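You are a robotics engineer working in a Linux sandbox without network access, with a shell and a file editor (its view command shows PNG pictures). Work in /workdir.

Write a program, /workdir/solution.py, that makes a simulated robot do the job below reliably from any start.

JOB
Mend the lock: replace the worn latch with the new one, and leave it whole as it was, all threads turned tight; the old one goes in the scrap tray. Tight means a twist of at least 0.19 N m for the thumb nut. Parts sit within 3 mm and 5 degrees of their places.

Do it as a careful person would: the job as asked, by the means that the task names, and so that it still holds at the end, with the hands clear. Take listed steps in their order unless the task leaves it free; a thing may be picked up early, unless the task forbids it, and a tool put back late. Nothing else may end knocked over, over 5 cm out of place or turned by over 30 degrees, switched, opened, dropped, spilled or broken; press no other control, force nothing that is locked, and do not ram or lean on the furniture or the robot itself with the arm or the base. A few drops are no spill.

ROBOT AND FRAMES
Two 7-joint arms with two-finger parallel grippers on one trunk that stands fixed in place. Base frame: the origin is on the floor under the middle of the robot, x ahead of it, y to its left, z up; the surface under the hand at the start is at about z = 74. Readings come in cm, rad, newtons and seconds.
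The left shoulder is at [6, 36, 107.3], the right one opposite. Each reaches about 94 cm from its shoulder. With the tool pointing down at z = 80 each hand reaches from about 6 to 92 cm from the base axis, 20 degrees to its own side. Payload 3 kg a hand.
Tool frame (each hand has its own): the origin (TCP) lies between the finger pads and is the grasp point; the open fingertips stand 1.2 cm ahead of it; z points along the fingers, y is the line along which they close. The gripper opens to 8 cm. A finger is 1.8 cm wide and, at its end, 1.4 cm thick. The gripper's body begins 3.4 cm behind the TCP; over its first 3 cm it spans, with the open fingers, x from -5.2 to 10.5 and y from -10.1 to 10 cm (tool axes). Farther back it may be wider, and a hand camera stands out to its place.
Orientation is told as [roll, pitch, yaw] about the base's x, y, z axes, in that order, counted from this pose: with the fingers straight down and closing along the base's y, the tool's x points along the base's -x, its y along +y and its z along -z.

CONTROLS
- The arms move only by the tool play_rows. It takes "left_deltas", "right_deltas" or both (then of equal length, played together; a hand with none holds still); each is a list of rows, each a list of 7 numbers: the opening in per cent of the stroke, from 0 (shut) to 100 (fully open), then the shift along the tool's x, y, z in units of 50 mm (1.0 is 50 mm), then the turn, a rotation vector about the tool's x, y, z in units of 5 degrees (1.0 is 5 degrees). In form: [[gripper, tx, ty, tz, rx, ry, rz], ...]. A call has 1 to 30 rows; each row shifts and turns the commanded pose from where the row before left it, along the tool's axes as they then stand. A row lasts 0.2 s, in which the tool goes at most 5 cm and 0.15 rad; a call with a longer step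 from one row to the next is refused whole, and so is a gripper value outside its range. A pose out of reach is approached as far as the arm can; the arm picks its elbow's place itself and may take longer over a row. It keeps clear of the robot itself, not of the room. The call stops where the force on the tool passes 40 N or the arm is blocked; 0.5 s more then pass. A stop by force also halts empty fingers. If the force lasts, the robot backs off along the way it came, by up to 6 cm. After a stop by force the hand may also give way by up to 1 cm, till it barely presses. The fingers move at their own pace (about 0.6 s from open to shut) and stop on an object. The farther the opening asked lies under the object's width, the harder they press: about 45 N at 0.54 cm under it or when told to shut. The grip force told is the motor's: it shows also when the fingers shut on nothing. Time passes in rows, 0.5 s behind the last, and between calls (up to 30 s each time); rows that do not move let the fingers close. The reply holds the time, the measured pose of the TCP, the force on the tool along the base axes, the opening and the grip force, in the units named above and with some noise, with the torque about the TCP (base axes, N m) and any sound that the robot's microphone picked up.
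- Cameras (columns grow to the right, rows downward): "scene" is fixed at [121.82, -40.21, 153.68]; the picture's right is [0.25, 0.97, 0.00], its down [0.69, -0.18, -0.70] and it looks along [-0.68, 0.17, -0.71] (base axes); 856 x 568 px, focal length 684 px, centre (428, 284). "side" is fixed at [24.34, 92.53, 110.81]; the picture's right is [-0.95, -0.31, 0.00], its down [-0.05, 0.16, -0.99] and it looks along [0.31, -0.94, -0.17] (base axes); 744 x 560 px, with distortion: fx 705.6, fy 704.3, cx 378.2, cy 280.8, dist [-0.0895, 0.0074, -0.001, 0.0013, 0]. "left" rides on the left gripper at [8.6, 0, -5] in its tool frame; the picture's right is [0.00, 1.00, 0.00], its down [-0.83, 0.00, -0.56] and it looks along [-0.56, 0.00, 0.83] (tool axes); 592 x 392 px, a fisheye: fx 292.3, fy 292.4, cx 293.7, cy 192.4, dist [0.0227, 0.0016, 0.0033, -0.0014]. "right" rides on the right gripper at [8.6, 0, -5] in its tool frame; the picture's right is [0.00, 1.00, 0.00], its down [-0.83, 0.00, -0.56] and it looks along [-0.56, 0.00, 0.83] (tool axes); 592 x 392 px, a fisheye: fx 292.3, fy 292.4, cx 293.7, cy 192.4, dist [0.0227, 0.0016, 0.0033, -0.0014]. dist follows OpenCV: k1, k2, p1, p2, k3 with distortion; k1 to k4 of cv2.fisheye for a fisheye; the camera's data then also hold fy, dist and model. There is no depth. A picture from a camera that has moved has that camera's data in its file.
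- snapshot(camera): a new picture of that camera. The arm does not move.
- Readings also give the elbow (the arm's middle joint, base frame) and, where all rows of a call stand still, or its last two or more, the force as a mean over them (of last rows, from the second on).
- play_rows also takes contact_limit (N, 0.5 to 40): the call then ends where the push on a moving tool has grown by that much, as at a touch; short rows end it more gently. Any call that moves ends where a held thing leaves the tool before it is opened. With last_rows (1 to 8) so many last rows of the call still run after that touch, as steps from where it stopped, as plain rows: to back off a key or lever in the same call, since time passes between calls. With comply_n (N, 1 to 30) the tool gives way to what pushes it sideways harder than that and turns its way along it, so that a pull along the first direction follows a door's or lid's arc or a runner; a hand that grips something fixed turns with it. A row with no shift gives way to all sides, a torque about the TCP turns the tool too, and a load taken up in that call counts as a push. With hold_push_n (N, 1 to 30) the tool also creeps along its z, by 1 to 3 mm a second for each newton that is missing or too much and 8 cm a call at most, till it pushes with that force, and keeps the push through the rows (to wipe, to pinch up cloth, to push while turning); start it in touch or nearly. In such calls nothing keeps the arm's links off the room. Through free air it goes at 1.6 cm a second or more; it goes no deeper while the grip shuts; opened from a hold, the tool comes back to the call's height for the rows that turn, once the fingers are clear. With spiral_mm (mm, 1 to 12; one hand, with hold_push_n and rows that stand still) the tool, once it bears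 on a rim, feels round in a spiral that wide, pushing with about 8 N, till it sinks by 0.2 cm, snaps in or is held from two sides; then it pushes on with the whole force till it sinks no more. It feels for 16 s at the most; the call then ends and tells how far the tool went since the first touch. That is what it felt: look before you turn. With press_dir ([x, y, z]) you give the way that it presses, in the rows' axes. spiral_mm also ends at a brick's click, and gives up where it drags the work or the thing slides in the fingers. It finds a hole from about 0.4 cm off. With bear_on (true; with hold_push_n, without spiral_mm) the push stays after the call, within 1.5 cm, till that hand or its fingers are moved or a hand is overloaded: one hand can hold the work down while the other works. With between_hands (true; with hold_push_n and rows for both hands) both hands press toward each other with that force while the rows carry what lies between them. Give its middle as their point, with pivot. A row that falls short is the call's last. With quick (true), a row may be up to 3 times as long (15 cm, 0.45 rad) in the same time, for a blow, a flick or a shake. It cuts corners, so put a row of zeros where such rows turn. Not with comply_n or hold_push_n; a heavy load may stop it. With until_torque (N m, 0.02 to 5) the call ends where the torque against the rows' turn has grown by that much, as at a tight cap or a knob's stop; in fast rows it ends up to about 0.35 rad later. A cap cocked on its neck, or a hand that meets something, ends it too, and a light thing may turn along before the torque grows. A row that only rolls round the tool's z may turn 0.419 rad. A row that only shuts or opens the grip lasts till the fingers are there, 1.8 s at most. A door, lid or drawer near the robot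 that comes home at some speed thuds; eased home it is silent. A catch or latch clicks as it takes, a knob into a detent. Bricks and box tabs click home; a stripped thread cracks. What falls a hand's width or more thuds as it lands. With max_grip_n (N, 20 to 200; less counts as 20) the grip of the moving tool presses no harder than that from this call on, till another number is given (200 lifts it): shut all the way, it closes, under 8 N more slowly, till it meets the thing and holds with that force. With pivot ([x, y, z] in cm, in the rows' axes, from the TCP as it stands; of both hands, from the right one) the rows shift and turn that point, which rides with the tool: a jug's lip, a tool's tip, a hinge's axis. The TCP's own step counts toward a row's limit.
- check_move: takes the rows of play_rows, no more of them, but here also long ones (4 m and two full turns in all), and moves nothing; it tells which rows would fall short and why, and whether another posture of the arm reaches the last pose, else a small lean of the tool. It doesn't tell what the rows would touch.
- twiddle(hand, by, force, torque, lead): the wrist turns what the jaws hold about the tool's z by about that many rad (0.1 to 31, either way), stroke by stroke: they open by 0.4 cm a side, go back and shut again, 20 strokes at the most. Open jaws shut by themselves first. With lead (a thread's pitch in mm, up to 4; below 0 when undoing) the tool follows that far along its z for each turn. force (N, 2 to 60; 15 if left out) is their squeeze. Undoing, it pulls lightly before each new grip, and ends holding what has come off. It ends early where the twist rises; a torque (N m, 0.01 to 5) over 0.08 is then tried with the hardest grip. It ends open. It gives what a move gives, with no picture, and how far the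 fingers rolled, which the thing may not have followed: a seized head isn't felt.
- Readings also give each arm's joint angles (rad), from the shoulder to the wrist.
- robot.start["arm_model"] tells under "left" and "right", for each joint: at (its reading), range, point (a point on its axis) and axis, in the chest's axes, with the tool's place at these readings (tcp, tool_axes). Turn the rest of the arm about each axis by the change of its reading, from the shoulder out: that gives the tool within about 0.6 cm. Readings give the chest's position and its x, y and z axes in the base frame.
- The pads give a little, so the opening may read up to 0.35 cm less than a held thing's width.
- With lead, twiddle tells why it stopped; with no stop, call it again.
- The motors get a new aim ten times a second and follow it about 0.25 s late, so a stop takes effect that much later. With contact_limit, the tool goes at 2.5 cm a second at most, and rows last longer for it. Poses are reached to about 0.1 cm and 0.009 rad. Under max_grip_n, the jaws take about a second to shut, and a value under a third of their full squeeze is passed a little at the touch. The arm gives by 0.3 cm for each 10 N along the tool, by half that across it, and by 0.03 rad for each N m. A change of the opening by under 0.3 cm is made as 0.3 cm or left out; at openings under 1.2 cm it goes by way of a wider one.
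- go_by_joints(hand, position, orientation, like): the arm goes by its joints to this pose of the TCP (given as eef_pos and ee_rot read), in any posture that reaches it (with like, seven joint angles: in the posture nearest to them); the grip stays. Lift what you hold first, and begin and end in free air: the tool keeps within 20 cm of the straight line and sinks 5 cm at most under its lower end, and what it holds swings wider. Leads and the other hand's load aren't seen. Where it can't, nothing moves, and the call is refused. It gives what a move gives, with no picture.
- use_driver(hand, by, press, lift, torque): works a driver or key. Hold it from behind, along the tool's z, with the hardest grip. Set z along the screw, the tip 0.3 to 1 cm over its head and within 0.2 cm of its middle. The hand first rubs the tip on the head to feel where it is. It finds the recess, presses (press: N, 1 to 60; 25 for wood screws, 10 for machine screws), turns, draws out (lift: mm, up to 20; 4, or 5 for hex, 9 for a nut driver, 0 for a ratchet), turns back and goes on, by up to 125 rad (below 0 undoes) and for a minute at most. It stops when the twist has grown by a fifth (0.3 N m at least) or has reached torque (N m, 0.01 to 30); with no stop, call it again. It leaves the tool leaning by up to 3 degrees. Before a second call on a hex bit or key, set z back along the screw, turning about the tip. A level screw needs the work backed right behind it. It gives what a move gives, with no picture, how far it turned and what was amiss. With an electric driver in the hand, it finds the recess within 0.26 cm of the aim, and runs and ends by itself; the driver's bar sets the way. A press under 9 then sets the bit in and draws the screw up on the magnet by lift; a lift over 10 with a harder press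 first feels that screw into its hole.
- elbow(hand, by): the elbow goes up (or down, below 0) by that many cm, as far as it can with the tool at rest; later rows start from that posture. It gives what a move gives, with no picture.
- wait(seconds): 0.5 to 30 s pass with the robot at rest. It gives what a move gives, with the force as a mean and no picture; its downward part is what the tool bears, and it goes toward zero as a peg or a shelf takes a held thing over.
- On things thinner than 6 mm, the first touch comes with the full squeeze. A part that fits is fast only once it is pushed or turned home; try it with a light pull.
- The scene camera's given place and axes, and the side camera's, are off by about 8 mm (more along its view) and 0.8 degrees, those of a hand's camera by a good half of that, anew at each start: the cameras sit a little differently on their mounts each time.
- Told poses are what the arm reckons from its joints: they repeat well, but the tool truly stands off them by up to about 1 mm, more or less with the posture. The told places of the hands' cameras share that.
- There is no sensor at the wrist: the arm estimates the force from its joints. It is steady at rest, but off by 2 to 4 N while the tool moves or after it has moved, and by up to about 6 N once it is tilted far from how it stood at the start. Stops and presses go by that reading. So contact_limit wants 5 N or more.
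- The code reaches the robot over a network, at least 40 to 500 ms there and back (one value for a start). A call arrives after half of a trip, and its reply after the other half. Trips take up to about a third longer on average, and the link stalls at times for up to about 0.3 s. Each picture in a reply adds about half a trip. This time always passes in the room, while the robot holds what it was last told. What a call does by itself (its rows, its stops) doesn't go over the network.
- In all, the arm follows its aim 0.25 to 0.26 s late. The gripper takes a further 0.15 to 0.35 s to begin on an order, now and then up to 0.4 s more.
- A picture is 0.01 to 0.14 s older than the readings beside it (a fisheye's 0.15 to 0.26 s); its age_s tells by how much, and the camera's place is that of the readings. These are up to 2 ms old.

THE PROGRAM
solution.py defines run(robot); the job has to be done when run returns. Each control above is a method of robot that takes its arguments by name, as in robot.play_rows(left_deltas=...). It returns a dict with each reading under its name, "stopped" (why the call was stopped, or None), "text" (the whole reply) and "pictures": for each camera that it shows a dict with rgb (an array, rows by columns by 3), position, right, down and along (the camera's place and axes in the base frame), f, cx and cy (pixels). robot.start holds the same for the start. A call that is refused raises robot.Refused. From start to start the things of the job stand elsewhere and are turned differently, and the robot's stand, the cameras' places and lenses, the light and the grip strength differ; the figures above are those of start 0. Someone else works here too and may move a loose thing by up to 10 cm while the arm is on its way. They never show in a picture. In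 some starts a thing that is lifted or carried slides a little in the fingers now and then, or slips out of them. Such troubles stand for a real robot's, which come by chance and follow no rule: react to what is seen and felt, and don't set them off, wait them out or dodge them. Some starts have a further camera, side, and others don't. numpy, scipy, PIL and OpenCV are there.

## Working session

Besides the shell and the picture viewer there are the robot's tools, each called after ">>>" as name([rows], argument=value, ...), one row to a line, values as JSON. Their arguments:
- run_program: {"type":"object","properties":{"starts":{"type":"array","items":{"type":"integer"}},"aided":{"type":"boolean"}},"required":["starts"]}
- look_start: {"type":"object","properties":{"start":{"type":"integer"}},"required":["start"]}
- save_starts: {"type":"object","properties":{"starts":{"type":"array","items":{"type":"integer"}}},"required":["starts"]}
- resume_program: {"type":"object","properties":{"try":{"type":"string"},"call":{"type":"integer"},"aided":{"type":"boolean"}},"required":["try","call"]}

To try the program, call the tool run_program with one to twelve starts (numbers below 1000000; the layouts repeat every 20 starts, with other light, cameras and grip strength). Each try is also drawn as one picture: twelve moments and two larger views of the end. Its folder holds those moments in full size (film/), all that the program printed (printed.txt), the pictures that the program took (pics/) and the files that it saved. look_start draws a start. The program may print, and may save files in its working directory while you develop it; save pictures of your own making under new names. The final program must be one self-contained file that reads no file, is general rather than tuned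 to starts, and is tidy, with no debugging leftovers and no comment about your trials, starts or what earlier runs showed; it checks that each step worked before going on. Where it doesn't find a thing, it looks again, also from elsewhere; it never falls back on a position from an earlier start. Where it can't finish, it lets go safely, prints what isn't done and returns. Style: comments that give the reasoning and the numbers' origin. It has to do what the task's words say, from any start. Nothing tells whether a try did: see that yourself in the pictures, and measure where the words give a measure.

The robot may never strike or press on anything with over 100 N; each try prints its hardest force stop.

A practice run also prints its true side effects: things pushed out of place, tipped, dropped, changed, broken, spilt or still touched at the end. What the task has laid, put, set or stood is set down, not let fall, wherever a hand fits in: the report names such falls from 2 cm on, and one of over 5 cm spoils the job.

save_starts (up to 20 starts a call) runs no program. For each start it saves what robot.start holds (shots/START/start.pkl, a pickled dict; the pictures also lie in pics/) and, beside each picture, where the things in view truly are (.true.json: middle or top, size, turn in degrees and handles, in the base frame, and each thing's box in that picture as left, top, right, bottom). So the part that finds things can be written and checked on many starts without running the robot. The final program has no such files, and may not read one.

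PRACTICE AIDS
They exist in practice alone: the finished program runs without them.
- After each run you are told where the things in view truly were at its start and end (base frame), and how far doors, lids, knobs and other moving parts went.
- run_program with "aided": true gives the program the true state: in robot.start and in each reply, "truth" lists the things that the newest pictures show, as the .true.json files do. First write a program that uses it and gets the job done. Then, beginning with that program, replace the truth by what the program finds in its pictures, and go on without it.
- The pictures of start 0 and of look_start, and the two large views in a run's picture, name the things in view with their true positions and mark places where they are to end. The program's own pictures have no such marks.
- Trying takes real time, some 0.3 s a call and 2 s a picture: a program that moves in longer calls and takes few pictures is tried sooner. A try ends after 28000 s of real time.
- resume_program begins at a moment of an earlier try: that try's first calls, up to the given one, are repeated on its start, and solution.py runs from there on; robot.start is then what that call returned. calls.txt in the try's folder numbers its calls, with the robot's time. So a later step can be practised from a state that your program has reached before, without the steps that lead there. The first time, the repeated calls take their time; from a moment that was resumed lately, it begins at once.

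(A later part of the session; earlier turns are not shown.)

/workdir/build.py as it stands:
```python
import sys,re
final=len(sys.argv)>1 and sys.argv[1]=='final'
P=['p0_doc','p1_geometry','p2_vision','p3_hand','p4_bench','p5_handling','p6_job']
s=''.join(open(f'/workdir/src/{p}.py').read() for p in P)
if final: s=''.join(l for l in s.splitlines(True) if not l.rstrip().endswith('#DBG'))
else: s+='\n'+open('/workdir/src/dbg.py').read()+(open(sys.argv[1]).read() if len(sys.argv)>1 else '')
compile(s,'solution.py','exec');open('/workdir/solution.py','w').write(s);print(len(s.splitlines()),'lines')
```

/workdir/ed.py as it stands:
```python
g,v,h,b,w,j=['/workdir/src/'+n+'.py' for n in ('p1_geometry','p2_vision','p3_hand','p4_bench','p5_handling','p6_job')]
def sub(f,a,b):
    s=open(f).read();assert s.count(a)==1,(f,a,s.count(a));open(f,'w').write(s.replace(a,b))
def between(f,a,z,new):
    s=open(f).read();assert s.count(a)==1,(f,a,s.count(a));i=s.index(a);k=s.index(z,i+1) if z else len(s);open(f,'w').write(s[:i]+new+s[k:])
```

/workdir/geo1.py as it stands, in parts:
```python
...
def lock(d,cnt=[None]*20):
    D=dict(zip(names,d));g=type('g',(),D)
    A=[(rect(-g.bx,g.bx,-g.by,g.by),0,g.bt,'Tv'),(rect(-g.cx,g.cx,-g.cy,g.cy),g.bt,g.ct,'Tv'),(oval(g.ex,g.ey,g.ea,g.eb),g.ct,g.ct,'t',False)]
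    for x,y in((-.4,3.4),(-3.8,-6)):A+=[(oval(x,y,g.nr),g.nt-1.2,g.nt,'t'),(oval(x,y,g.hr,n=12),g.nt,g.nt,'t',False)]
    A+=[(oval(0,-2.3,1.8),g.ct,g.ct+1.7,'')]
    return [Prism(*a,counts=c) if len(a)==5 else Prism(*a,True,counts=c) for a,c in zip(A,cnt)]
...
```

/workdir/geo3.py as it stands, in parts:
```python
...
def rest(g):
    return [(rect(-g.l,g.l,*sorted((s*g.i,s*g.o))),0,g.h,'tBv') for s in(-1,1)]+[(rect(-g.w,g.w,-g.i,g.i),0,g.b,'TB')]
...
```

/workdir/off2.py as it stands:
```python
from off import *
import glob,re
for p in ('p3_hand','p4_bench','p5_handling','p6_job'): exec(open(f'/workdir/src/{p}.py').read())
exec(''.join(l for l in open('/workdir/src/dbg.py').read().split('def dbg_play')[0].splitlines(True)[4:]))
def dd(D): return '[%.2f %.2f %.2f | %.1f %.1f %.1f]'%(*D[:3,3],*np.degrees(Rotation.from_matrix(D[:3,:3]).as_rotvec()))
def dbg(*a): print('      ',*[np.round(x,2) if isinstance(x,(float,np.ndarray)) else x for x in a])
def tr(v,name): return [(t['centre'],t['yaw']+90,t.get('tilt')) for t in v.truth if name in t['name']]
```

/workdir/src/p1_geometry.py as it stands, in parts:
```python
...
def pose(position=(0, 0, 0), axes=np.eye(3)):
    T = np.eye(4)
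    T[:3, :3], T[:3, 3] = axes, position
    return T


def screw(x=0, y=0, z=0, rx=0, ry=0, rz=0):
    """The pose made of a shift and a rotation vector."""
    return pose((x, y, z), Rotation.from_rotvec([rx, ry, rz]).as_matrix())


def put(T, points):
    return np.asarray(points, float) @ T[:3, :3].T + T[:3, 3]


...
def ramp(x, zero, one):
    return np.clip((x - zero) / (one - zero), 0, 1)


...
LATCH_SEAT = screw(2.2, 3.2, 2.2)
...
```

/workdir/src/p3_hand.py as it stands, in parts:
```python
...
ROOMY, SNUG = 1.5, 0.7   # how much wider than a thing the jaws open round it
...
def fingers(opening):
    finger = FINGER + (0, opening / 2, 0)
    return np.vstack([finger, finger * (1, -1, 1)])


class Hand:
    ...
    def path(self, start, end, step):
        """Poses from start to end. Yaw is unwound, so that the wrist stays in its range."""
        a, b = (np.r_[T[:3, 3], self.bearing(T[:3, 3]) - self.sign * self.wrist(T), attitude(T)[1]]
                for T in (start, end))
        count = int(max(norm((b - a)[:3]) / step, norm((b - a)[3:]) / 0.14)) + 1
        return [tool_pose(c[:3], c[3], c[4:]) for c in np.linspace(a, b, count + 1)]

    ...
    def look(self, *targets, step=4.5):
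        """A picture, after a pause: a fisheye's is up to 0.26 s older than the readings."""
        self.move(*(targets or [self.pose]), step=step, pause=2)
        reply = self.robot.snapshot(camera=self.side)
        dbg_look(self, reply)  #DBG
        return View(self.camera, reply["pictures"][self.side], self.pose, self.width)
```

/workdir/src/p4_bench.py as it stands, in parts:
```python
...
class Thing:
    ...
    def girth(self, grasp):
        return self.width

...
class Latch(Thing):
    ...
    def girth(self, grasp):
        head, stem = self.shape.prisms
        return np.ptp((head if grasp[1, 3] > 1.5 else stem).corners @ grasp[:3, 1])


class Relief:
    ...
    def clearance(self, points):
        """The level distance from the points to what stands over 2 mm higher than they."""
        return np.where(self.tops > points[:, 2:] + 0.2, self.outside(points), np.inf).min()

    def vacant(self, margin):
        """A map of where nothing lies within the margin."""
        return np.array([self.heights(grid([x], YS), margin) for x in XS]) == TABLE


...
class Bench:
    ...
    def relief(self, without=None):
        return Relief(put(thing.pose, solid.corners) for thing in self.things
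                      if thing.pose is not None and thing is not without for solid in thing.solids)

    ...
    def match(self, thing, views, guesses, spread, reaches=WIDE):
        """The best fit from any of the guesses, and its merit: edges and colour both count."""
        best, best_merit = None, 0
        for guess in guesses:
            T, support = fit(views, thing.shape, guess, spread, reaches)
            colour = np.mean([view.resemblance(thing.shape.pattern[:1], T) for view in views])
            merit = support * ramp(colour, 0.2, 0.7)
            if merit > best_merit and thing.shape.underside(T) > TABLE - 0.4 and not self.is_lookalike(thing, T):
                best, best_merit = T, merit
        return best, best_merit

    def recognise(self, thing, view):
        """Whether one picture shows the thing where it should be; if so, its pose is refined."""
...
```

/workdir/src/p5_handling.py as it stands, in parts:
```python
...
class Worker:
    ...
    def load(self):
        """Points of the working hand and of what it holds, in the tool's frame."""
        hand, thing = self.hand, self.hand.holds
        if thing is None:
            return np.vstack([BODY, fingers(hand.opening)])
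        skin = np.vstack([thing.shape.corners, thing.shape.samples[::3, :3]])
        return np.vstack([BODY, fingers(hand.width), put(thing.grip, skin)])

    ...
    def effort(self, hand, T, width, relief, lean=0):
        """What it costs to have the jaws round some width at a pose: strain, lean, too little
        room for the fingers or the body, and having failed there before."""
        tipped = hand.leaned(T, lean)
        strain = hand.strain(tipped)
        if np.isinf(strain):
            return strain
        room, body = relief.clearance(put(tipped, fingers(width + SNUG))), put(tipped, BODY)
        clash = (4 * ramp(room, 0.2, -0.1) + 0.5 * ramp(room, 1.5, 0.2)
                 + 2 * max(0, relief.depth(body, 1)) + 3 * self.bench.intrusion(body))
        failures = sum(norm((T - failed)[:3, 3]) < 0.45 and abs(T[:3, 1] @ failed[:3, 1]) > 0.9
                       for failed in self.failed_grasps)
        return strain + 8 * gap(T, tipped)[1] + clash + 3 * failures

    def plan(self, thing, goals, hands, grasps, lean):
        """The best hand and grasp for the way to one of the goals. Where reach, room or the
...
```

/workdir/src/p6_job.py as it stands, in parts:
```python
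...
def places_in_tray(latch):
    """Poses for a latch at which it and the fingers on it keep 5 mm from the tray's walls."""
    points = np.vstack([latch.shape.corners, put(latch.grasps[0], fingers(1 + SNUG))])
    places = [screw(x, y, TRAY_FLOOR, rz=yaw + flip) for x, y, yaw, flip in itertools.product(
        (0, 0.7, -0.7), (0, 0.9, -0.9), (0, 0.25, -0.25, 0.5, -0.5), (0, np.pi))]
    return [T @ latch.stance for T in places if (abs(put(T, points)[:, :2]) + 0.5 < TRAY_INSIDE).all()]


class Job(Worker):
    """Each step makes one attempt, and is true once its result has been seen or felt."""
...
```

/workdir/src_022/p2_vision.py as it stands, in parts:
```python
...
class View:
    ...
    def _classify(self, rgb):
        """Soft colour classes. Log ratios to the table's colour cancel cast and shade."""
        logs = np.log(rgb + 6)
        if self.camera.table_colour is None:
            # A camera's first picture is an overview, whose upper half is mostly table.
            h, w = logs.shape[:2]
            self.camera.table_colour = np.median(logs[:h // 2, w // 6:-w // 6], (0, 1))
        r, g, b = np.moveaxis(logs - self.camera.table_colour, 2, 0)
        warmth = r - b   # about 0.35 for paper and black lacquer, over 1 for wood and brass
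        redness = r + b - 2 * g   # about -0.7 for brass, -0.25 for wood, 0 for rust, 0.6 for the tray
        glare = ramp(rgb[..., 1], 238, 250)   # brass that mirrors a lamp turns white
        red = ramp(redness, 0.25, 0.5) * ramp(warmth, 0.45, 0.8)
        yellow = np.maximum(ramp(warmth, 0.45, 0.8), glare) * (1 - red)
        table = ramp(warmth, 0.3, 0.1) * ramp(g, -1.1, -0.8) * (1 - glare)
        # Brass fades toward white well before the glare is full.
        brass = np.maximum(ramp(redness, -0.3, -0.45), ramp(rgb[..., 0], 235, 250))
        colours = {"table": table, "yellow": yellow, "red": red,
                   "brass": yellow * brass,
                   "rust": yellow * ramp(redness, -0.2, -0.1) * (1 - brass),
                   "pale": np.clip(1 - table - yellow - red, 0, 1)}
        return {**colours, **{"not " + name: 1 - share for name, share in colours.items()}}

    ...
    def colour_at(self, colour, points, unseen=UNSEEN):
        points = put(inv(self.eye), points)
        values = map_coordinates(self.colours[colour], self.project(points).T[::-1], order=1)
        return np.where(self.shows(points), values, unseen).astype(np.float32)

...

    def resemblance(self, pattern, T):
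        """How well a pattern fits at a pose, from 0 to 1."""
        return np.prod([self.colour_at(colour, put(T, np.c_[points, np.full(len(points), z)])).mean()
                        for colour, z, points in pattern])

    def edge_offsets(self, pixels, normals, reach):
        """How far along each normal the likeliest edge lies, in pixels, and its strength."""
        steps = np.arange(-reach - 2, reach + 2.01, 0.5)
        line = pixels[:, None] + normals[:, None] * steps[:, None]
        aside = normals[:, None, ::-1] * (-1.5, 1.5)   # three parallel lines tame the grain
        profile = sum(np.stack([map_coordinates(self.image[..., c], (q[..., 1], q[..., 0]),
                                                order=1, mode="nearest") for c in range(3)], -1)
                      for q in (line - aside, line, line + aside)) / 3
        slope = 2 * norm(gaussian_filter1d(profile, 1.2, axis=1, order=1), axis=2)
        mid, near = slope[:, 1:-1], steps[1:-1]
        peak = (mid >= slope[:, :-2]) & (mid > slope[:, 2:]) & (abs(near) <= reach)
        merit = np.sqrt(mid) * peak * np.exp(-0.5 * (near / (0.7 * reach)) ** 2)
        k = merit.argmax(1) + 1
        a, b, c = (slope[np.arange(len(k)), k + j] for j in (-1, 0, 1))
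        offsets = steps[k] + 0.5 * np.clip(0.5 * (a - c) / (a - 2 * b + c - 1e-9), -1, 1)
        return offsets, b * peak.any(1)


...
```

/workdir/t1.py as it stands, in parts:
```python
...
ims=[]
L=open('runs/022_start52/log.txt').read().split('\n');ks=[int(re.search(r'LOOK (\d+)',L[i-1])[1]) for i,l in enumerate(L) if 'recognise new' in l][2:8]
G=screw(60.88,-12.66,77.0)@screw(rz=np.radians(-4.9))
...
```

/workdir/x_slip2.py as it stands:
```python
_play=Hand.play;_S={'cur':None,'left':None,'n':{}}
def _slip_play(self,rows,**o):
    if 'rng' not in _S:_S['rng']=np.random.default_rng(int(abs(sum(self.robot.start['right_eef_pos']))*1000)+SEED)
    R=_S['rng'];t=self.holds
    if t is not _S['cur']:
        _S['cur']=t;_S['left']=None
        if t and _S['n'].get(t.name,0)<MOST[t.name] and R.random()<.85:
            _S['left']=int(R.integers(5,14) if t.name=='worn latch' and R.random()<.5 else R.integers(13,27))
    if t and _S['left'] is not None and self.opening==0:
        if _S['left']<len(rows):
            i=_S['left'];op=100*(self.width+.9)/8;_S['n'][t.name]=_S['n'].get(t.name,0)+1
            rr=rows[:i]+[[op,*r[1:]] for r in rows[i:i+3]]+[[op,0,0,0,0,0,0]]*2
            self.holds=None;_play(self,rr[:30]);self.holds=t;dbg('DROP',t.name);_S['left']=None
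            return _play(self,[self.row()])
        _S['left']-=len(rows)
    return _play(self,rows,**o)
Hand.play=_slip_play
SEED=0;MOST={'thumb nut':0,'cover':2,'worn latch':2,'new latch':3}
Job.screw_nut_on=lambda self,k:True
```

View /workdir/v/a.png

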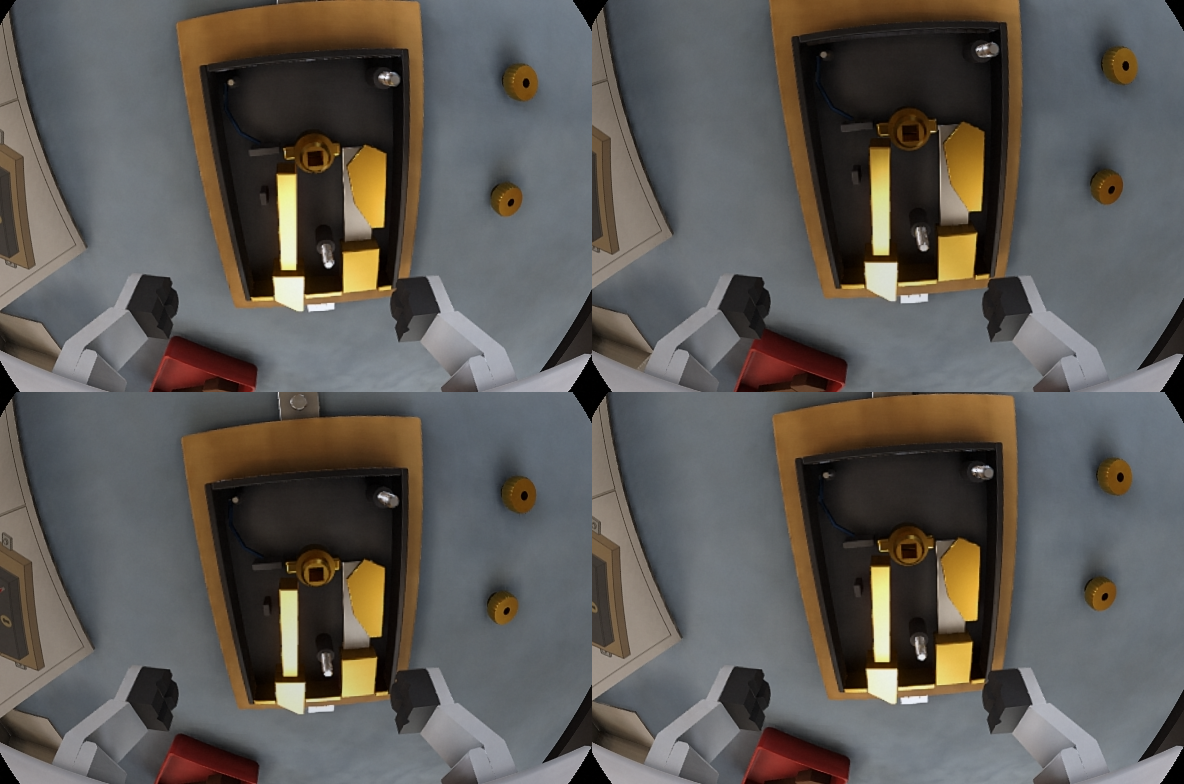

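```bash
cd /workdir && cat > t12.py <<'EOF'
from off2 import *
import os
seen=set()
for d in sorted(glob.glob('runs/0[12]*_start*'))[::-1]:
    s=d.split('start')[1]
    if s in seen or not os.path.exists(d+'/look030.pk'): continue
    seen.add(s);o=[]
    for k in (2,3,5,8,11,14,20,26,30):
        v=look(d,k);G=cv2.GaussianBlur(v.picture['rgb'][:250,:,1].astype(np.float32),(0,0),.8);t=v.colours['table'][:250]>.9
        o.append('%3d/%3d/%3d'%(np.median(G[t]),np.percentile(G[t],99.5),np.percentile(G,99.99)))
    print(s.rjust(2),(np.exp(look(d,2).camera.table_colour)-6).round(),*o)
EOF
python3 t12.py
```

```text
52 [119. 126. 132.] 127/149/237 112/143/231 118/143/242 124/150/237 117/130/176 120/130/252 128/145/164 109/147/157 130/175/239
51 [127. 134. 135.] 133/164/252 116/144/230 106/132/223 117/147/234 111/132/202 117/135/229 126/140/221  92/121/141 118/137/247
50 [136. 144. 146.] 145/185/241 155/197/254 143/219/254 147/209/254 107/120/163 150/171/233 155/172/196 151/169/247 152/187/254
48 [106. 115. 119.] 115/145/213 109/140/227  97/156/224 107/139/228 109/124/166 118/139/230 114/132/165 114/128/228 106/118/234
47 [126. 128. 127.] 131/156/235 141/165/241 118/153/240 136/170/254 123/133/177 117/136/234 126/144/247 127/156/254 127/150/244
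46 [128. 133. 131.] 135/169/250 126/154/235 100/136/229 128/176/224 111/125/179 113/137/173 120/145/252 100/118/180 114/148/168
43 [122. 130. 128.] 130/155/248 144/169/254 124/153/254 141/173/254 145/169/249 138/160/253 124/135/218 119/142/167 120/138/246
41 [110. 116. 119.] 116/153/253 114/147/230 117/171/254 114/159/232 108/120/182 109/135/212 103/125/187 113/126/247 111/122/254
40 [104. 109. 107.] 108/122/238  98/118/153  98/118/254 111/128/225 105/117/187 109/118/211  94/103/147 106/119/254 109/123/254
39 [104. 111. 115.] 112/135/222 103/121/185 103/148/234 104/138/208 110/122/189 105/121/221 113/123/141  93/111/165  99/127/158
38 [110. 114. 111.] 117/156/253 101/143/208  96/116/246 101/129/204 106/121/187  98/115/186  97/116/235 106/142/165 103/119/235
37 [186. 190. 187.] 193/234/254 174/218/254 164/233/254 164/223/254 150/165/236 175/199/253 173/195/212 144/167/239 163/192/236
36 [126. 130. 129.] 134/159/253 119/146/218 119/162/254 133/169/253 116/134/182 119/137/248 130/146/214 114/162/191 103/131/164
35 [106. 115. 114.] 114/128/251 101/120/227  97/129/254 113/130/210  97/111/164 116/131/232 115/127/153  87/113/131  99/127/203
34 [131. 139. 144.] 140/191/227 142/186/248 130/210/254 150/215/239  98/106/185 155/187/225 147/195/208 121/142/225 157/190/197
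33 [117. 120. 121.] 119/150/251 119/143/218 113/147/249 123/163/242 122/135/198 118/134/254 121/138/155 105/129/174 125/150/159
29 [151. 153. 151.] 152/170/254 140/154/227 122/146/252 147/166/254 141/158/217 138/154/251 131/145/238 104/133/142 122/145/148
25 [138. 143. 145.] 144/165/244 126/141/208 125/168/254 144/170/247 123/142/201 138/157/254 144/170/254 124/160/176 138/168/216
24 [109. 118. 119.] 119/140/242 110/142/191 103/123/225 119/143/237 107/131/185 112/123/254 108/125/150  98/135/139  90/112/163
22 [154. 149. 141.] 149/205/249 148/200/245 144/207/253 158/228/254 111/128/195 133/160/232 145/179/212 139/164/207 156/191/224
19 [ 96.  98. 101.]  98/113/235  92/111/186  87/122/241 104/123/197 101/111/164 103/121/214 104/115/242 104/118/159 117/134/158
18 [149. 150. 152.] 150/182/254 135/162/230 128/153/247 131/157/230 145/163/203 131/145/193 132/150/254 132/148/245 136/155/254
17 [158. 167. 166.] 165/182/254 140/168/237 130/159/254 137/153/247 147/168/244 159/176/252 142/162/254 145/160/250 144/166/230
16 [110. 117. 117.] 117/138/254  93/117/193  96/126/254 108/131/215  95/113/148  99/119/159 102/117/213  97/114/137 105/122/175
15 [146. 150. 153.] 149/175/249 142/166/253 147/195/254 148/181/248 114/126/185 138/172/233 104/112/223 152/181/254 121/148/209
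13 [138. 139. 141.] 139/171/252 136/161/236 128/158/254 134/169/224 128/143/187 137/151/254 142/152/218 122/143/168 123/147/162
12 [125. 129. 137.] 132/159/202 105/139/244 110/155/254 130/160/212 124/138/182 121/137/199 119/146/254 114/138/227 116/146/254
11 [137. 138. 137.] 138/175/243 138/178/254 141/198/254 149/188/254  99/118/193 137/156/229 137/160/236 124/197/226 137/179/253
 9 [119. 126. 132.] 124/137/245 128/143/206 127/150/253 128/143/254 121/133/246 119/130/244 112/128/183 121/141/250 118/139/150
 8 [157. 161. 166.] 162/208/247 149/194/249 134/184/254 134/182/241 140/188/254 144/192/199 166/217/229 148/193/244 150/192/208
 7 [149. 157. 161.] 158/174/241 152/178/239 139/184/254 161/189/254 156/177/254 166/193/254 148/185/192 156/176/254 132/151/254
 6 [129. 134. 135.] 133/157/230 140/170/229 120/145/224 125/153/227 136/164/247 141/159/254 127/162/167 150/186/208 151/182/185
 4 [122. 132. 140.] 131/149/254 126/140/229 117/147/254 121/146/246 119/149/245 121/145/251 116/136/165 139/156/217 133/156/173
 3 [142. 153. 155.] 152/174/253 132/154/232 117/137/238 148/177/244 128/156/193 157/176/243 128/146/207 121/154/161 129/145/159
 2 [116. 119. 121.] 122/142/253  90/114/182  97/127/253 107/130/212 101/134/245 111/145/153  93/117/128 129/168/209 100/113/132
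10 [133. 137. 135.] 140/160/222 139/173/254 114/162/254 132/163/254 129/164/254 132/171/235 122/164/254 135/178/190 114/129/158
 1 [126. 133. 136.] 132/157/253 115/148/230 118/160/254 119/144/211 142/178/192 126/168/180 113/138/154  99/116/181 116/136/164
 0 [ 98. 105. 106.] 105/118/242 101/114/179  90/122/237 101/118/223 103/132/185  98/120/151 102/118/151 105/127/166  84/100/210
14 [130. 133. 129.] 136/172/248 130/164/241 112/171/254 131/170/251 130/190/254 111/152/254 134/169/196 104/119/199 113/133/136
```

```bash
cd /workdir && grep -n resemblance src/p*.py; python3 - <<'EOF'
from ed import *
between(v,"    def resemblance(self","    def edge_offsets",'''    def resemblance(self, shape, T):
        """How far the shape's inside has its colour at a pose, from 0 to 1. Whatever is bright
        may be brass, since a dark exposure dims the glare to what a shiny table also has."""
        colour, z, points = shape.pattern[0]
        points = put(T, np.c_[points, np.full(len(points), z)])
        return np.maximum(self.colour_at(colour, points), (colour == "brass") * self.colour_at("bright", points)).mean()

''')
sub(v,'''"red": red,
''','''"red": red,
                   "bright": ramp(rgb[..., 1], 185, 205) * ramp(g, 0.15, 0.3),
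''')
sub(b,"view.resemblance(thing.shape.pattern[:1], T)","view.resemblance(thing.shape, T)")
EOF
cat > t12.py <<'EOF'
from off2 import *
import time
B=Bench()
B.lock.pose=screw(59,-15,74);B.cover.pose=screw(62,-40,75.15);B.worn.pose=B.lock.pose@LATCH_SEAT;B.tray.pose=screw(74,9,74,rz=.5);B.rest.pose=screw(62,-40,74)
for n,y in zip(B.nuts,(-13,-22)):n.pose=screw(44,y,74)
for k in (76,79,82,85):
    B.new.pose=screw(60.87,-12.64,77.0,rz=np.radians(-5))@screw(rx=np.radians(10))
    B.recognise(B.new,look('runs/022_start52',k))
B.new.pose=screw(50,10,74)
R=B.relief(B.worn)
for gr in B.worn.grasps[:54:2]: print(gr[1,3].round(1),B.worn.girth(gr).round(2),*[R.clearance(put(B.worn.pose@gr,fingers(B.worn.girth(gr)+m))).round(2) for m in (SNUG,ROOMY)],end=' | ')
print(len(places_in_tray(B.worn)))
class Rb:
    start=pickle.load(open(glob.glob('shots/*/start.pkl')[0],'rb'))
J=Job(Rb);J.bench=B;B.bare[:]=True
t=time.time();R.vacant(1);print(time.time()-t)
for tr_ in ((74,9),(90,10),(60,45),(85,-30)):
    B.tray.pose=screw(*tr_,74,rz=.5)
    t=time.time();J.plan(B.worn,[B.tray.pose@p for p in places_in_tray(B.worn)],[J.right,J.left],B.worn.grasps,.35);print(time.time()-t)
for p in ((50,10,0),(50,10,3),(60,35,0),(45,-30,2)):
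    B.new.pose=screw(*p[:2],74,rz=p[2])
    t=time.time();J.plan(B.new,[B.lock.pose@LATCH_SEAT],[J.right],B.new.grasps[:1],0);print(time.time()-t)
EOF
python3 t12.py
```

```text
src/p2_vision.py:96:    def resemblance(self, pattern, T):
src/p4_bench.py:186:            colour = np.mean([view.resemblance(thing.shape.pattern[:1], T) for view in views])
          recognise new latch (60.88 -12.52 77.00 y-4.0 t10.0) 0.6
          recognise new latch (60.89 -12.47 77.00 y-4.7 t10.0) 0.61
          recognise new latch (60.87 -12.57 77.00 y-4.8 t10.0) 0.68
          recognise new latch (60.90 -12.21 77.00 y-4.6 t10.0) 0.66
-1.4 0.98 0.21 0.01 | -1.2 0.98 0.06 -0.07 | -1.6 0.98 0.1 0.01 | -1.0 0.98 -0.09 -0.26 | -1.8 0.98 -0.08 0.01 | -0.8 0.98 -0.17 -0.45 | -2.0 0.98 -0.08 0.01 | -0.6 0.98 -0.15 -0.4 | -2.2 0.98 -0.08 0.01 | -0.4 0.98 -0.18 -0.48 | -2.4 0.98 -0.08 0.01 | -0.2 0.98 -0.17 -0.45 | -2.6 0.98 -0.08 0.01 | 0.0 0.98 -0.15 -0.4 | -2.8 0.98 -0.08 0.01 | -3.0 0.98 -0.08 0.01 | 0.2 0.98 -0.18 -0.48 | -3.2 0.98 -0.08 0.01 | 0.4 0.98 -0.17 -0.45 | 0.6 0.98 -0.15 -0.4 | -3.4 0.98 -0.08 0.01 | -3.6 0.98 -0.09 -0.11 | -3.8 0.98 -0.29 -0.3 | -4.0 0.98 -0.48 -0.49 | -4.2 0.98 -0.67 -0.69 | -4.4 0.98 -0.87 -0.88 | 2.6 1.96 -0.08 -0.13 | 60
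0.11362743377685547
       plan worn latch (61.20 -11.80 76.20 y0.0 t0.0) cost 1.01 left [0.00 -1.40 1.45 | 0.0 0.0 -90.0] stop None
1.4991240501403809
       plan worn latch (61.20 -11.80 76.20 y0.0 t0.0) cost 13.97 left [0.00 -3.20 1.45 | 0.0 0.0 -90.0] stop None
1.2774221897125244
       plan worn latch (61.20 -11.80 76.20 y0.0 t0.0) cost 1.01 left [0.00 -1.40 1.45 | 0.0 0.0 -90.0] stop None
1.3161084651947021
       plan worn latch (61.20 -11.80 76.20 y0.0 t0.0) cost 1.69 right [0.00 -1.40 1.45 | 0.0 0.0 90.0] stop None
1.534409761428833
       plan new latch (50.00 10.00 74.00 y0.0 t0.0) cost 0.5 right [0.00 -1.40 1.45 | 0.0 0.0 90.0] stop None
0.040320396423339844
       plan new latch (50.00 10.00 74.00 y171.9 t0.0) cost 3.01 right [0.00 -1.40 1.45 | 0.0 0.0 -90.0] stop (50.00 5.00 74.00 y90.0 t0.0)
1.3688585758209229
       plan new latch (60.00 35.00 74.00 y0.0 t0.0) cost 3.51 left [0.00 -1.40 1.45 | 0.0 0.0 -90.0] stop (62.00 11.00 74.00 y0.0 t0.0)
1.3236346244812012
       plan new latch (45.00 -30.00 74.00 y114.6 t0.0) cost 2.56 right [0.00 -1.40 1.45 | 0.0 0.0 90.0] stop None
0.06125068664550781
```

```bash
cd /workdir && python3 - <<'EOF'
from ed import *
sub(w,"clash = (4 * ramp(room, 0.2, -0.1)","clash = (8 * ramp(room, 0.2, -0.05)")
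sub(w,"clash + 3 * failures","clash + 4 * failures")
EOF
ls -d runs/022*; python3 build.py x_slip2.py; cat lg.sh
```

```text
runs/022_start41
runs/022_start43
runs/022_start46
runs/022_start47
runs/022_start48
runs/022_start50
runs/022_start51
runs/022_start52
1710 lines
#!/bin/bash
# short view of a run's log: lg.sh runs/NNN_startS [pattern]
sed -n '/chart/,$p' $1/log.txt | grep -v '^ *[0-9.]*   #' | grep -v 'cand.*False' | grep -E "${2:-.}" | cut -c1-${3:-170}
```

>>> run_program(starts=[41,43,46,47,48,50,51,52], aided=true)

```text
start 41: the program ran to its end; ended at 1596 s after 791 calls; force stops 1, the hardest at 40 N; side effects: none; picture: runs/023_start41/film.png
truly, at the start (base frame, cm): new latch middle [45.8, 7.0, 74.8], turned 163.0 degrees; lock cover middle [59.0, -11.0, 79.0], turned -90.0 degrees; thumb nut middle [58.6, -7.6, 79.2], turned -90.0 degrees; thumb nut middle [55.2, -17.0, 79.2], turned -90.0 degrees; worn latch middle [61.2, -7.8, 77.0], turned -90.0 degrees; lock scrap top [70.8, 11.3, 74.4], turned -102.0 degrees; cover rest middle [62.0, -35.5, 74.6], turned -90.0 degrees; scrap tray middle [70.8, 11.3, 75.5], turned -102.0 degrees; leaflet middle [90.9, -25.2, 87.3], turned -106.0 degrees
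truly, at the end (base frame, cm): new latch middle [61.3, -7.8, 78.0], turned -87.0 degrees; lock cover middle [62.1, -35.5, 76.2], turned -90.0 degrees; thumb nut middle [37.5, 1.9, 74.9], turned -58.0 degrees; thumb nut middle [41.0, -16.0, 74.9], turned -116.0 degrees; worn latch middle [70.7, 10.7, 75.2], turned -101.0 degrees; lock scrap top [70.8, 11.3, 74.4], turned -102.0 degrees; oat flaker middle [56.0, -87.2, 101.8], turned 0.0 degrees; cover rest middle [62.0, -35.5, 74.6], turned -90.0 degrees
Trouble: the thumb nut slipped out of the fingers.
Trouble: the cover slipped out of the fingers.
Trouble: the left camera's pictures do not fit the lock.
Trouble: the left camera's pictures do not fit the lock.
Trouble: the cover slipped out of the fingers.
Trouble: the worn latch slipped out of the fingers.
Trouble: the worn latch slipped out of the fingers.
Trouble: the new latch slipped out of the fingers.
Trouble: the new latch slipped out of the fingers.
Trouble: the new latch slipped out of the fingers.
Trouble: the new latch gave the fingers no hold.
Trouble: the new latch gave the fingers no hold.
Trouble: the new latch gave the fingers no hold.
Trouble: the new latch gave the fingers no hold.
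Trouble: the new latch gave the fingers no hold.
Trouble: the new latch gave the fingers no hold.
Trouble: the new latch gave the fingers no hold.
Trouble: the new latch gave the fingers no hold.
Trouble: the new latch gave the fingers no hold.
Trouble: the new latch gave the fingers no hold.
Trouble: the new latch gave the fingers no hold.
Stopped: too many attempts failed. Not done: fit the new latch; put the cover on; screw the first thumb nut on; screw the second thumb nut on.

start 43: the program ran to its end; ended at 878 s after 476 calls; force stops 0; side effects: none; picture: runs/023_start43/film.png
truly, at the start (base frame, cm): new latch middle [56.9, 18.5, 74.8], turned 91.0 degrees; lock cover middle [64.0, -6.0, 79.0], turned -90.0 degrees; thumb nut middle [63.6, -2.6, 79.2], turned -90.0 degrees; thumb nut middle [60.2, -12.0, 79.2], turned -90.0 degrees; worn latch middle [66.2, -2.8, 77.0], turned -90.0 degrees; lock scrap top [86.4, 13.3, 74.4], turned -88.0 degrees; cover rest middle [67.0, -30.5, 74.6], turned -90.0 degrees; scrap tray middle [86.4, 13.3, 75.5], turned -88.0 degrees; leaflet middle [93.5, -25.7, 87.3], turned -84.0 degrees
truly, at the end (base frame, cm): new latch middle [56.9, 18.5, 74.8], turned 91.0 degrees; lock cover middle [66.9, -30.5, 76.2], turned -90.0 degrees; thumb nut middle [48.4, 2.0, 74.9], turned 159.0 degrees; thumb nut middle [50.0, -10.0, 74.9], turned 172.0 degrees; worn latch middle [81.6, 0.6, 74.8], turned -93.0 degrees; lock scrap top [86.6, 13.4, 74.4], turned -88.0 degrees; oat flaker middle [61.0, -82.3, 101.8], turned 0.0 degrees
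Trouble: the thumb nut slipped out of the fingers.
Trouble: the thumb nut slipped out of the fingers.
Trouble: the cover slipped out of the fingers.
Trouble: the worn latch slipped out of the fingers.
Trouble: the worn latch is out of reach.
Trouble: the worn latch is out of reach.
Trouble: the worn latch is out of reach.
Trouble: the worn latch is out of reach.
Trouble: the worn latch is out of reach.
Trouble: the worn latch is out of reach.
Trouble: the worn latch is out of reach.
Trouble: the worn latch is out of reach.
Trouble: the worn latch is out of reach.
Trouble: the worn latch is out of reach.
Trouble: the worn latch is out of reach.
Trouble: the worn latch is out of reach.
Trouble: the worn latch is out of reach.
Stopped: too many attempts failed. Not done: put the worn latch in the scrap tray; fit the new latch; put the cover on; screw the first thumb nut on; screw the second thumb nut on.

start 46: the program ran to its end; ended at 750 s after 404 calls; force stops 0; side effects: none; picture: runs/023_start46/film.png
truly, at the start (base frame, cm): new latch middle [47.8, -4.6, 74.8], turned -69.0 degrees; lock cover middle [64.0, -11.0, 79.0], turned -90.0 degrees; thumb nut middle [63.6, -7.6, 79.2], turned -90.0 degrees; thumb nut middle [60.2, -17.0, 79.2], turned -90.0 degrees; worn latch middle [66.2, -7.8, 77.0], turned -90.0 degrees; lock scrap top [65.2, 17.0, 74.4], turned 0.0 degrees; scrap tray middle [65.2, 17.0, 75.5], turned 0.0 degrees; cover rest middle [67.0, -35.5, 74.6], turned -90.0 degrees
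truly, at the end (base frame, cm): new latch middle [66.2, -7.8, 77.0], turned -90.0 degrees; lock cover middle [64.1, -11.0, 79.0], turned -90.0 degrees; thumb nut middle [44.0, -12.9, 74.9], turned 173.0 degrees; thumb nut middle [47.0, -18.9, 74.9], turned -125.0 degrees; worn latch middle [65.3, 17.0, 75.2], turned 1.0 degrees; lock scrap top [65.2, 17.0, 74.4], turned 0.0 degrees; oat flaker middle [61.0, -87.3, 101.8], turned 0.0 degrees; cover rest middle [67.0, -35.5, 74.6], turned -90.0 degrees
Trouble: the worn latch slipped out of the fingers.
Trouble: the worn latch gave the fingers no hold.
Trouble: the new latch slipped out of the fingers.
The lock is mended.

start 47: the program ran to its end; ended at 629 s after 352 calls; force stops 0; side effects: none; picture: runs/023_start47/film.png
truly, at the start (base frame, cm): new latch middle [47.1, -1.2, 74.8], turned -21.0 degrees; lock cover middle [64.0, -16.0, 79.0], turned -90.0 degrees; thumb nut middle [63.6, -12.6, 79.2], turned -90.0 degrees; thumb nut middle [60.2, -22.0, 79.2], turned -90.0 degrees; worn latch middle [66.2, -12.8, 77.0], turned -90.0 degrees; lock scrap top [67.1, 9.5, 74.4], turned -107.0 degrees; scrap tray middle [67.1, 9.5, 75.5], turned -107.0 degrees; cover rest middle [67.0, -40.5, 74.6], turned -90.0 degrees
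truly, at the end (base frame, cm): new latch middle [66.2, -12.8, 77.0], turned -90.0 degrees; lock cover middle [64.1, -16.0, 79.0], turned -90.0 degrees; thumb nut middle [47.0, -13.0, 74.9], turned -105.0 degrees; thumb nut middle [50.1, -22.0, 74.9], turned -119.0 degrees; worn latch middle [68.6, 8.1, 75.1], turned -103.0 degrees; lock scrap top [67.1, 9.4, 74.4], turned -107.0 degrees; cover rest middle [67.0, -40.5, 74.6], turned -90.0 degrees
Trouble: the cover slipped out of the fingers.
Trouble: the worn latch slipped out of the fingers.
Trouble: the cover slipped out of the fingers.
The lock is mended.

start 48: the program ran to its end; ended at 1160 s after 576 calls; force stops 0; side effects: none; picture: runs/023_start48/film.png
truly, at the start (base frame, cm): new latch middle [48.1, 10.8, 74.8], turned 102.0 degrees; lock cover middle [59.0, -11.0, 79.0], turned -90.0 degrees; thumb nut middle [58.6, -7.6, 79.2], turned -90.0 degrees; thumb nut middle [55.2, -17.0, 79.2], turned -90.0 degrees; worn latch middle [61.2, -7.8, 77.0], turned -90.0 degrees; lock scrap top [61.0, 16.3, 74.4], turned -81.0 degrees; cover rest middle [62.0, -35.5, 74.6], turned -90.0 degrees; scrap tray middle [61.0, 16.3, 75.5], turned -81.0 degrees; leaflet middle [91.0, -25.7, 87.3], turned -87.0 degrees
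truly, at the end (base frame, cm): new latch middle [61.2, -7.9, 77.0], turned -90.0 degrees; lock cover middle [59.1, -11.0, 79.0], turned -90.0 degrees; thumb nut middle [43.9, -7.0, 74.9], turned -109.0 degrees; thumb nut middle [49.7, -16.7, 74.9], turned 8.0 degrees; worn latch middle [61.6, 16.4, 75.2], turned -110.0 degrees; lock scrap top [61.0, 16.3, 74.4], turned -81.0 degrees; oat flaker middle [56.0, -87.3, 101.8], turned 0.0 degrees; cover rest middle [62.0, -35.5, 74.6], turned -90.0 degrees
Trouble: the thumb nut slipped out of the fingers.
Trouble: the cover slipped out of the fingers.
Trouble: the cover slipped out of the fingers.
Trouble: the worn latch slipped out of the fingers.
Trouble: the worn latch gave the fingers no hold.
Trouble: the worn latch gave the fingers no hold.
Trouble: the worn latch gave the fingers no hold.
Trouble: the worn latch slipped out of the fingers.
Trouble: the new latch slipped out of the fingers.
Trouble: the new latch slipped out of the fingers.
Trouble: the new latch does not go into its place.
The lock is mended.

start 50: the program ran to its end; ended at 989 s after 478 calls; force stops 0; side effects: none; picture: runs/023_start50/film.png
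truly, at the start (base frame, cm): new latch middle [52.1, 22.6, 74.8], turned 23.0 degrees; lock cover middle [59.0, -6.0, 79.0], turned -90.0 degrees; thumb nut middle [58.6, -2.6, 79.2], turned -90.0 degrees; thumb nut middle [55.2, -12.0, 79.2], turned -90.0 degrees; worn latch middle [61.2, -2.8, 77.0], turned -90.0 degrees; lock scrap top [72.7, 19.4, 74.4], turned -113.0 degrees; cover rest middle [62.0, -30.5, 74.6], turned -90.0 degrees; scrap tray middle [72.7, 19.4, 75.5], turned -113.0 degrees; leaflet middle [87.2, -13.7, 87.3], turned -97.0 degrees
truly, at the end (base frame, cm): new latch middle [61.2, -2.9, 77.0], turned -90.0 degrees; lock cover middle [59.1, -6.1, 79.0], turned -90.0 degrees; thumb nut middle [43.9, -1.0, 74.9], turned -114.0 degrees; thumb nut middle [44.1, -13.0, 74.9], turned -116.0 degrees; worn latch middle [72.9, 19.2, 75.2], turned -99.0 degrees; lock scrap top [72.7, 19.4, 74.4], turned -113.0 degrees; oat flaker middle [56.0, -82.3, 101.8], turned 0.0 degrees; cover rest middle [62.0, -30.5, 74.6], turned -90.0 degrees; oat flaker crank middle [66.2, -85.0, 99.1], turned to 0.0 degrees (shut 0.0, open 360.0)
truly, parts that move: oat flaker crank turns from 0 (shut) to 360 (open) degrees: 0 at the start, 0 to 0 on the way, 0 at the end
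Trouble: the new latch gave the fingers no hold.
Trouble: the new latch slipped out of the fingers.
Trouble: the new latch slipped out of the fingers.
Trouble: the new latch slipped out of the fingers.
The lock is mended.

start 51: the program ran to its end; ended at 958 s after 450 calls; force stops 1, the hardest at 40 N; side effects: none; picture: runs/023_start51/film.png
truly, at the start (base frame, cm): new latch middle [54.7, 17.0, 74.8], turned 31.0 degrees; lock cover middle [64.0, -6.0, 79.0], turned -90.0 degrees; thumb nut middle [63.6, -2.6, 79.2], turned -90.0 degrees; thumb nut middle [60.2, -12.0, 79.2], turned -90.0 degrees; worn latch middle [66.2, -2.8, 77.0], turned -90.0 degrees; lock scrap top [77.8, 15.3, 74.4], turned -101.0 degrees; cover rest middle [67.0, -30.5, 74.6], turned -90.0 degrees
truly, at the end (base frame, cm): new latch middle [66.2, -2.9, 77.0], turned -90.0 degrees; lock cover middle [64.0, -6.0, 79.0], turned -90.0 degrees; thumb nut middle [50.0, 2.0, 74.9], turned -112.0 degrees; thumb nut middle [50.0, -10.1, 74.9], turned -117.0 degrees; worn latch middle [78.4, 14.3, 75.1], turned -89.0 degrees; lock scrap top [77.8, 15.3, 74.4], turned -101.0 degrees; oat flaker middle [61.0, -82.3, 101.8], turned 0.0 degrees
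Trouble: the cover slipped out of the fingers.
Trouble: the worn latch slipped out of the fingers.
Trouble: the worn latch gave the fingers no hold.
Trouble: the worn latch slipped out of the fingers.
Trouble: the new latch slipped out of the fingers.
The lock is mended.

start 52: the program ran to its end; ended at 929 s after 489 calls; force stops 0; side effects: none; picture: runs/023_start52/film.png
truly, at the start (base frame, cm): new latch middle [59.2, 13.3, 74.8], turned 56.0 degrees; lock cover middle [59.0, -16.0, 79.0], turned -90.0 degrees; thumb nut middle [58.6, -12.6, 79.2], turned -90.0 degrees; thumb nut middle [55.2, -22.0, 79.2], turned -90.0 degrees; worn latch middle [61.2, -12.8, 77.0], turned -90.0 degrees; lock scrap top [74.2, 8.9, 74.4], turned -124.0 degrees; cover rest middle [62.0, -40.5, 74.6], turned -90.0 degrees; scrap tray middle [74.2, 8.9, 75.5], turned -124.0 degrees
truly, at the end (base frame, cm): new latch middle [61.2, -12.9, 77.0], turned -90.0 degrees; lock cover middle [59.1, -16.0, 79.0], turned -90.0 degrees; thumb nut middle [43.9, -13.0, 74.9], turned -116.0 degrees; thumb nut middle [44.0, -22.0, 74.9], turned -117.0 degrees; worn latch middle [73.0, 9.5, 75.2], turned 46.0 degrees; lock scrap top [73.7, 9.1, 74.4], turned -121.0 degrees; cover rest middle [62.0, -40.5, 74.6], turned -90.0 degrees; oat flaker middle [56.0, -92.3, 101.8], turned 0.0 degrees
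Trouble: the cover slipped out of the fingers.
Trouble: the worn latch slipped out of the fingers.
Trouble: the worn latch slipped out of the fingers.
Trouble: the new latch slipped out of the fingers.
Trouble: the new latch slipped out of the fingers.
Trouble: the new latch slipped out of the fingers.
Trouble: the cover slipped out of the fingers.
The lock is mended.
```

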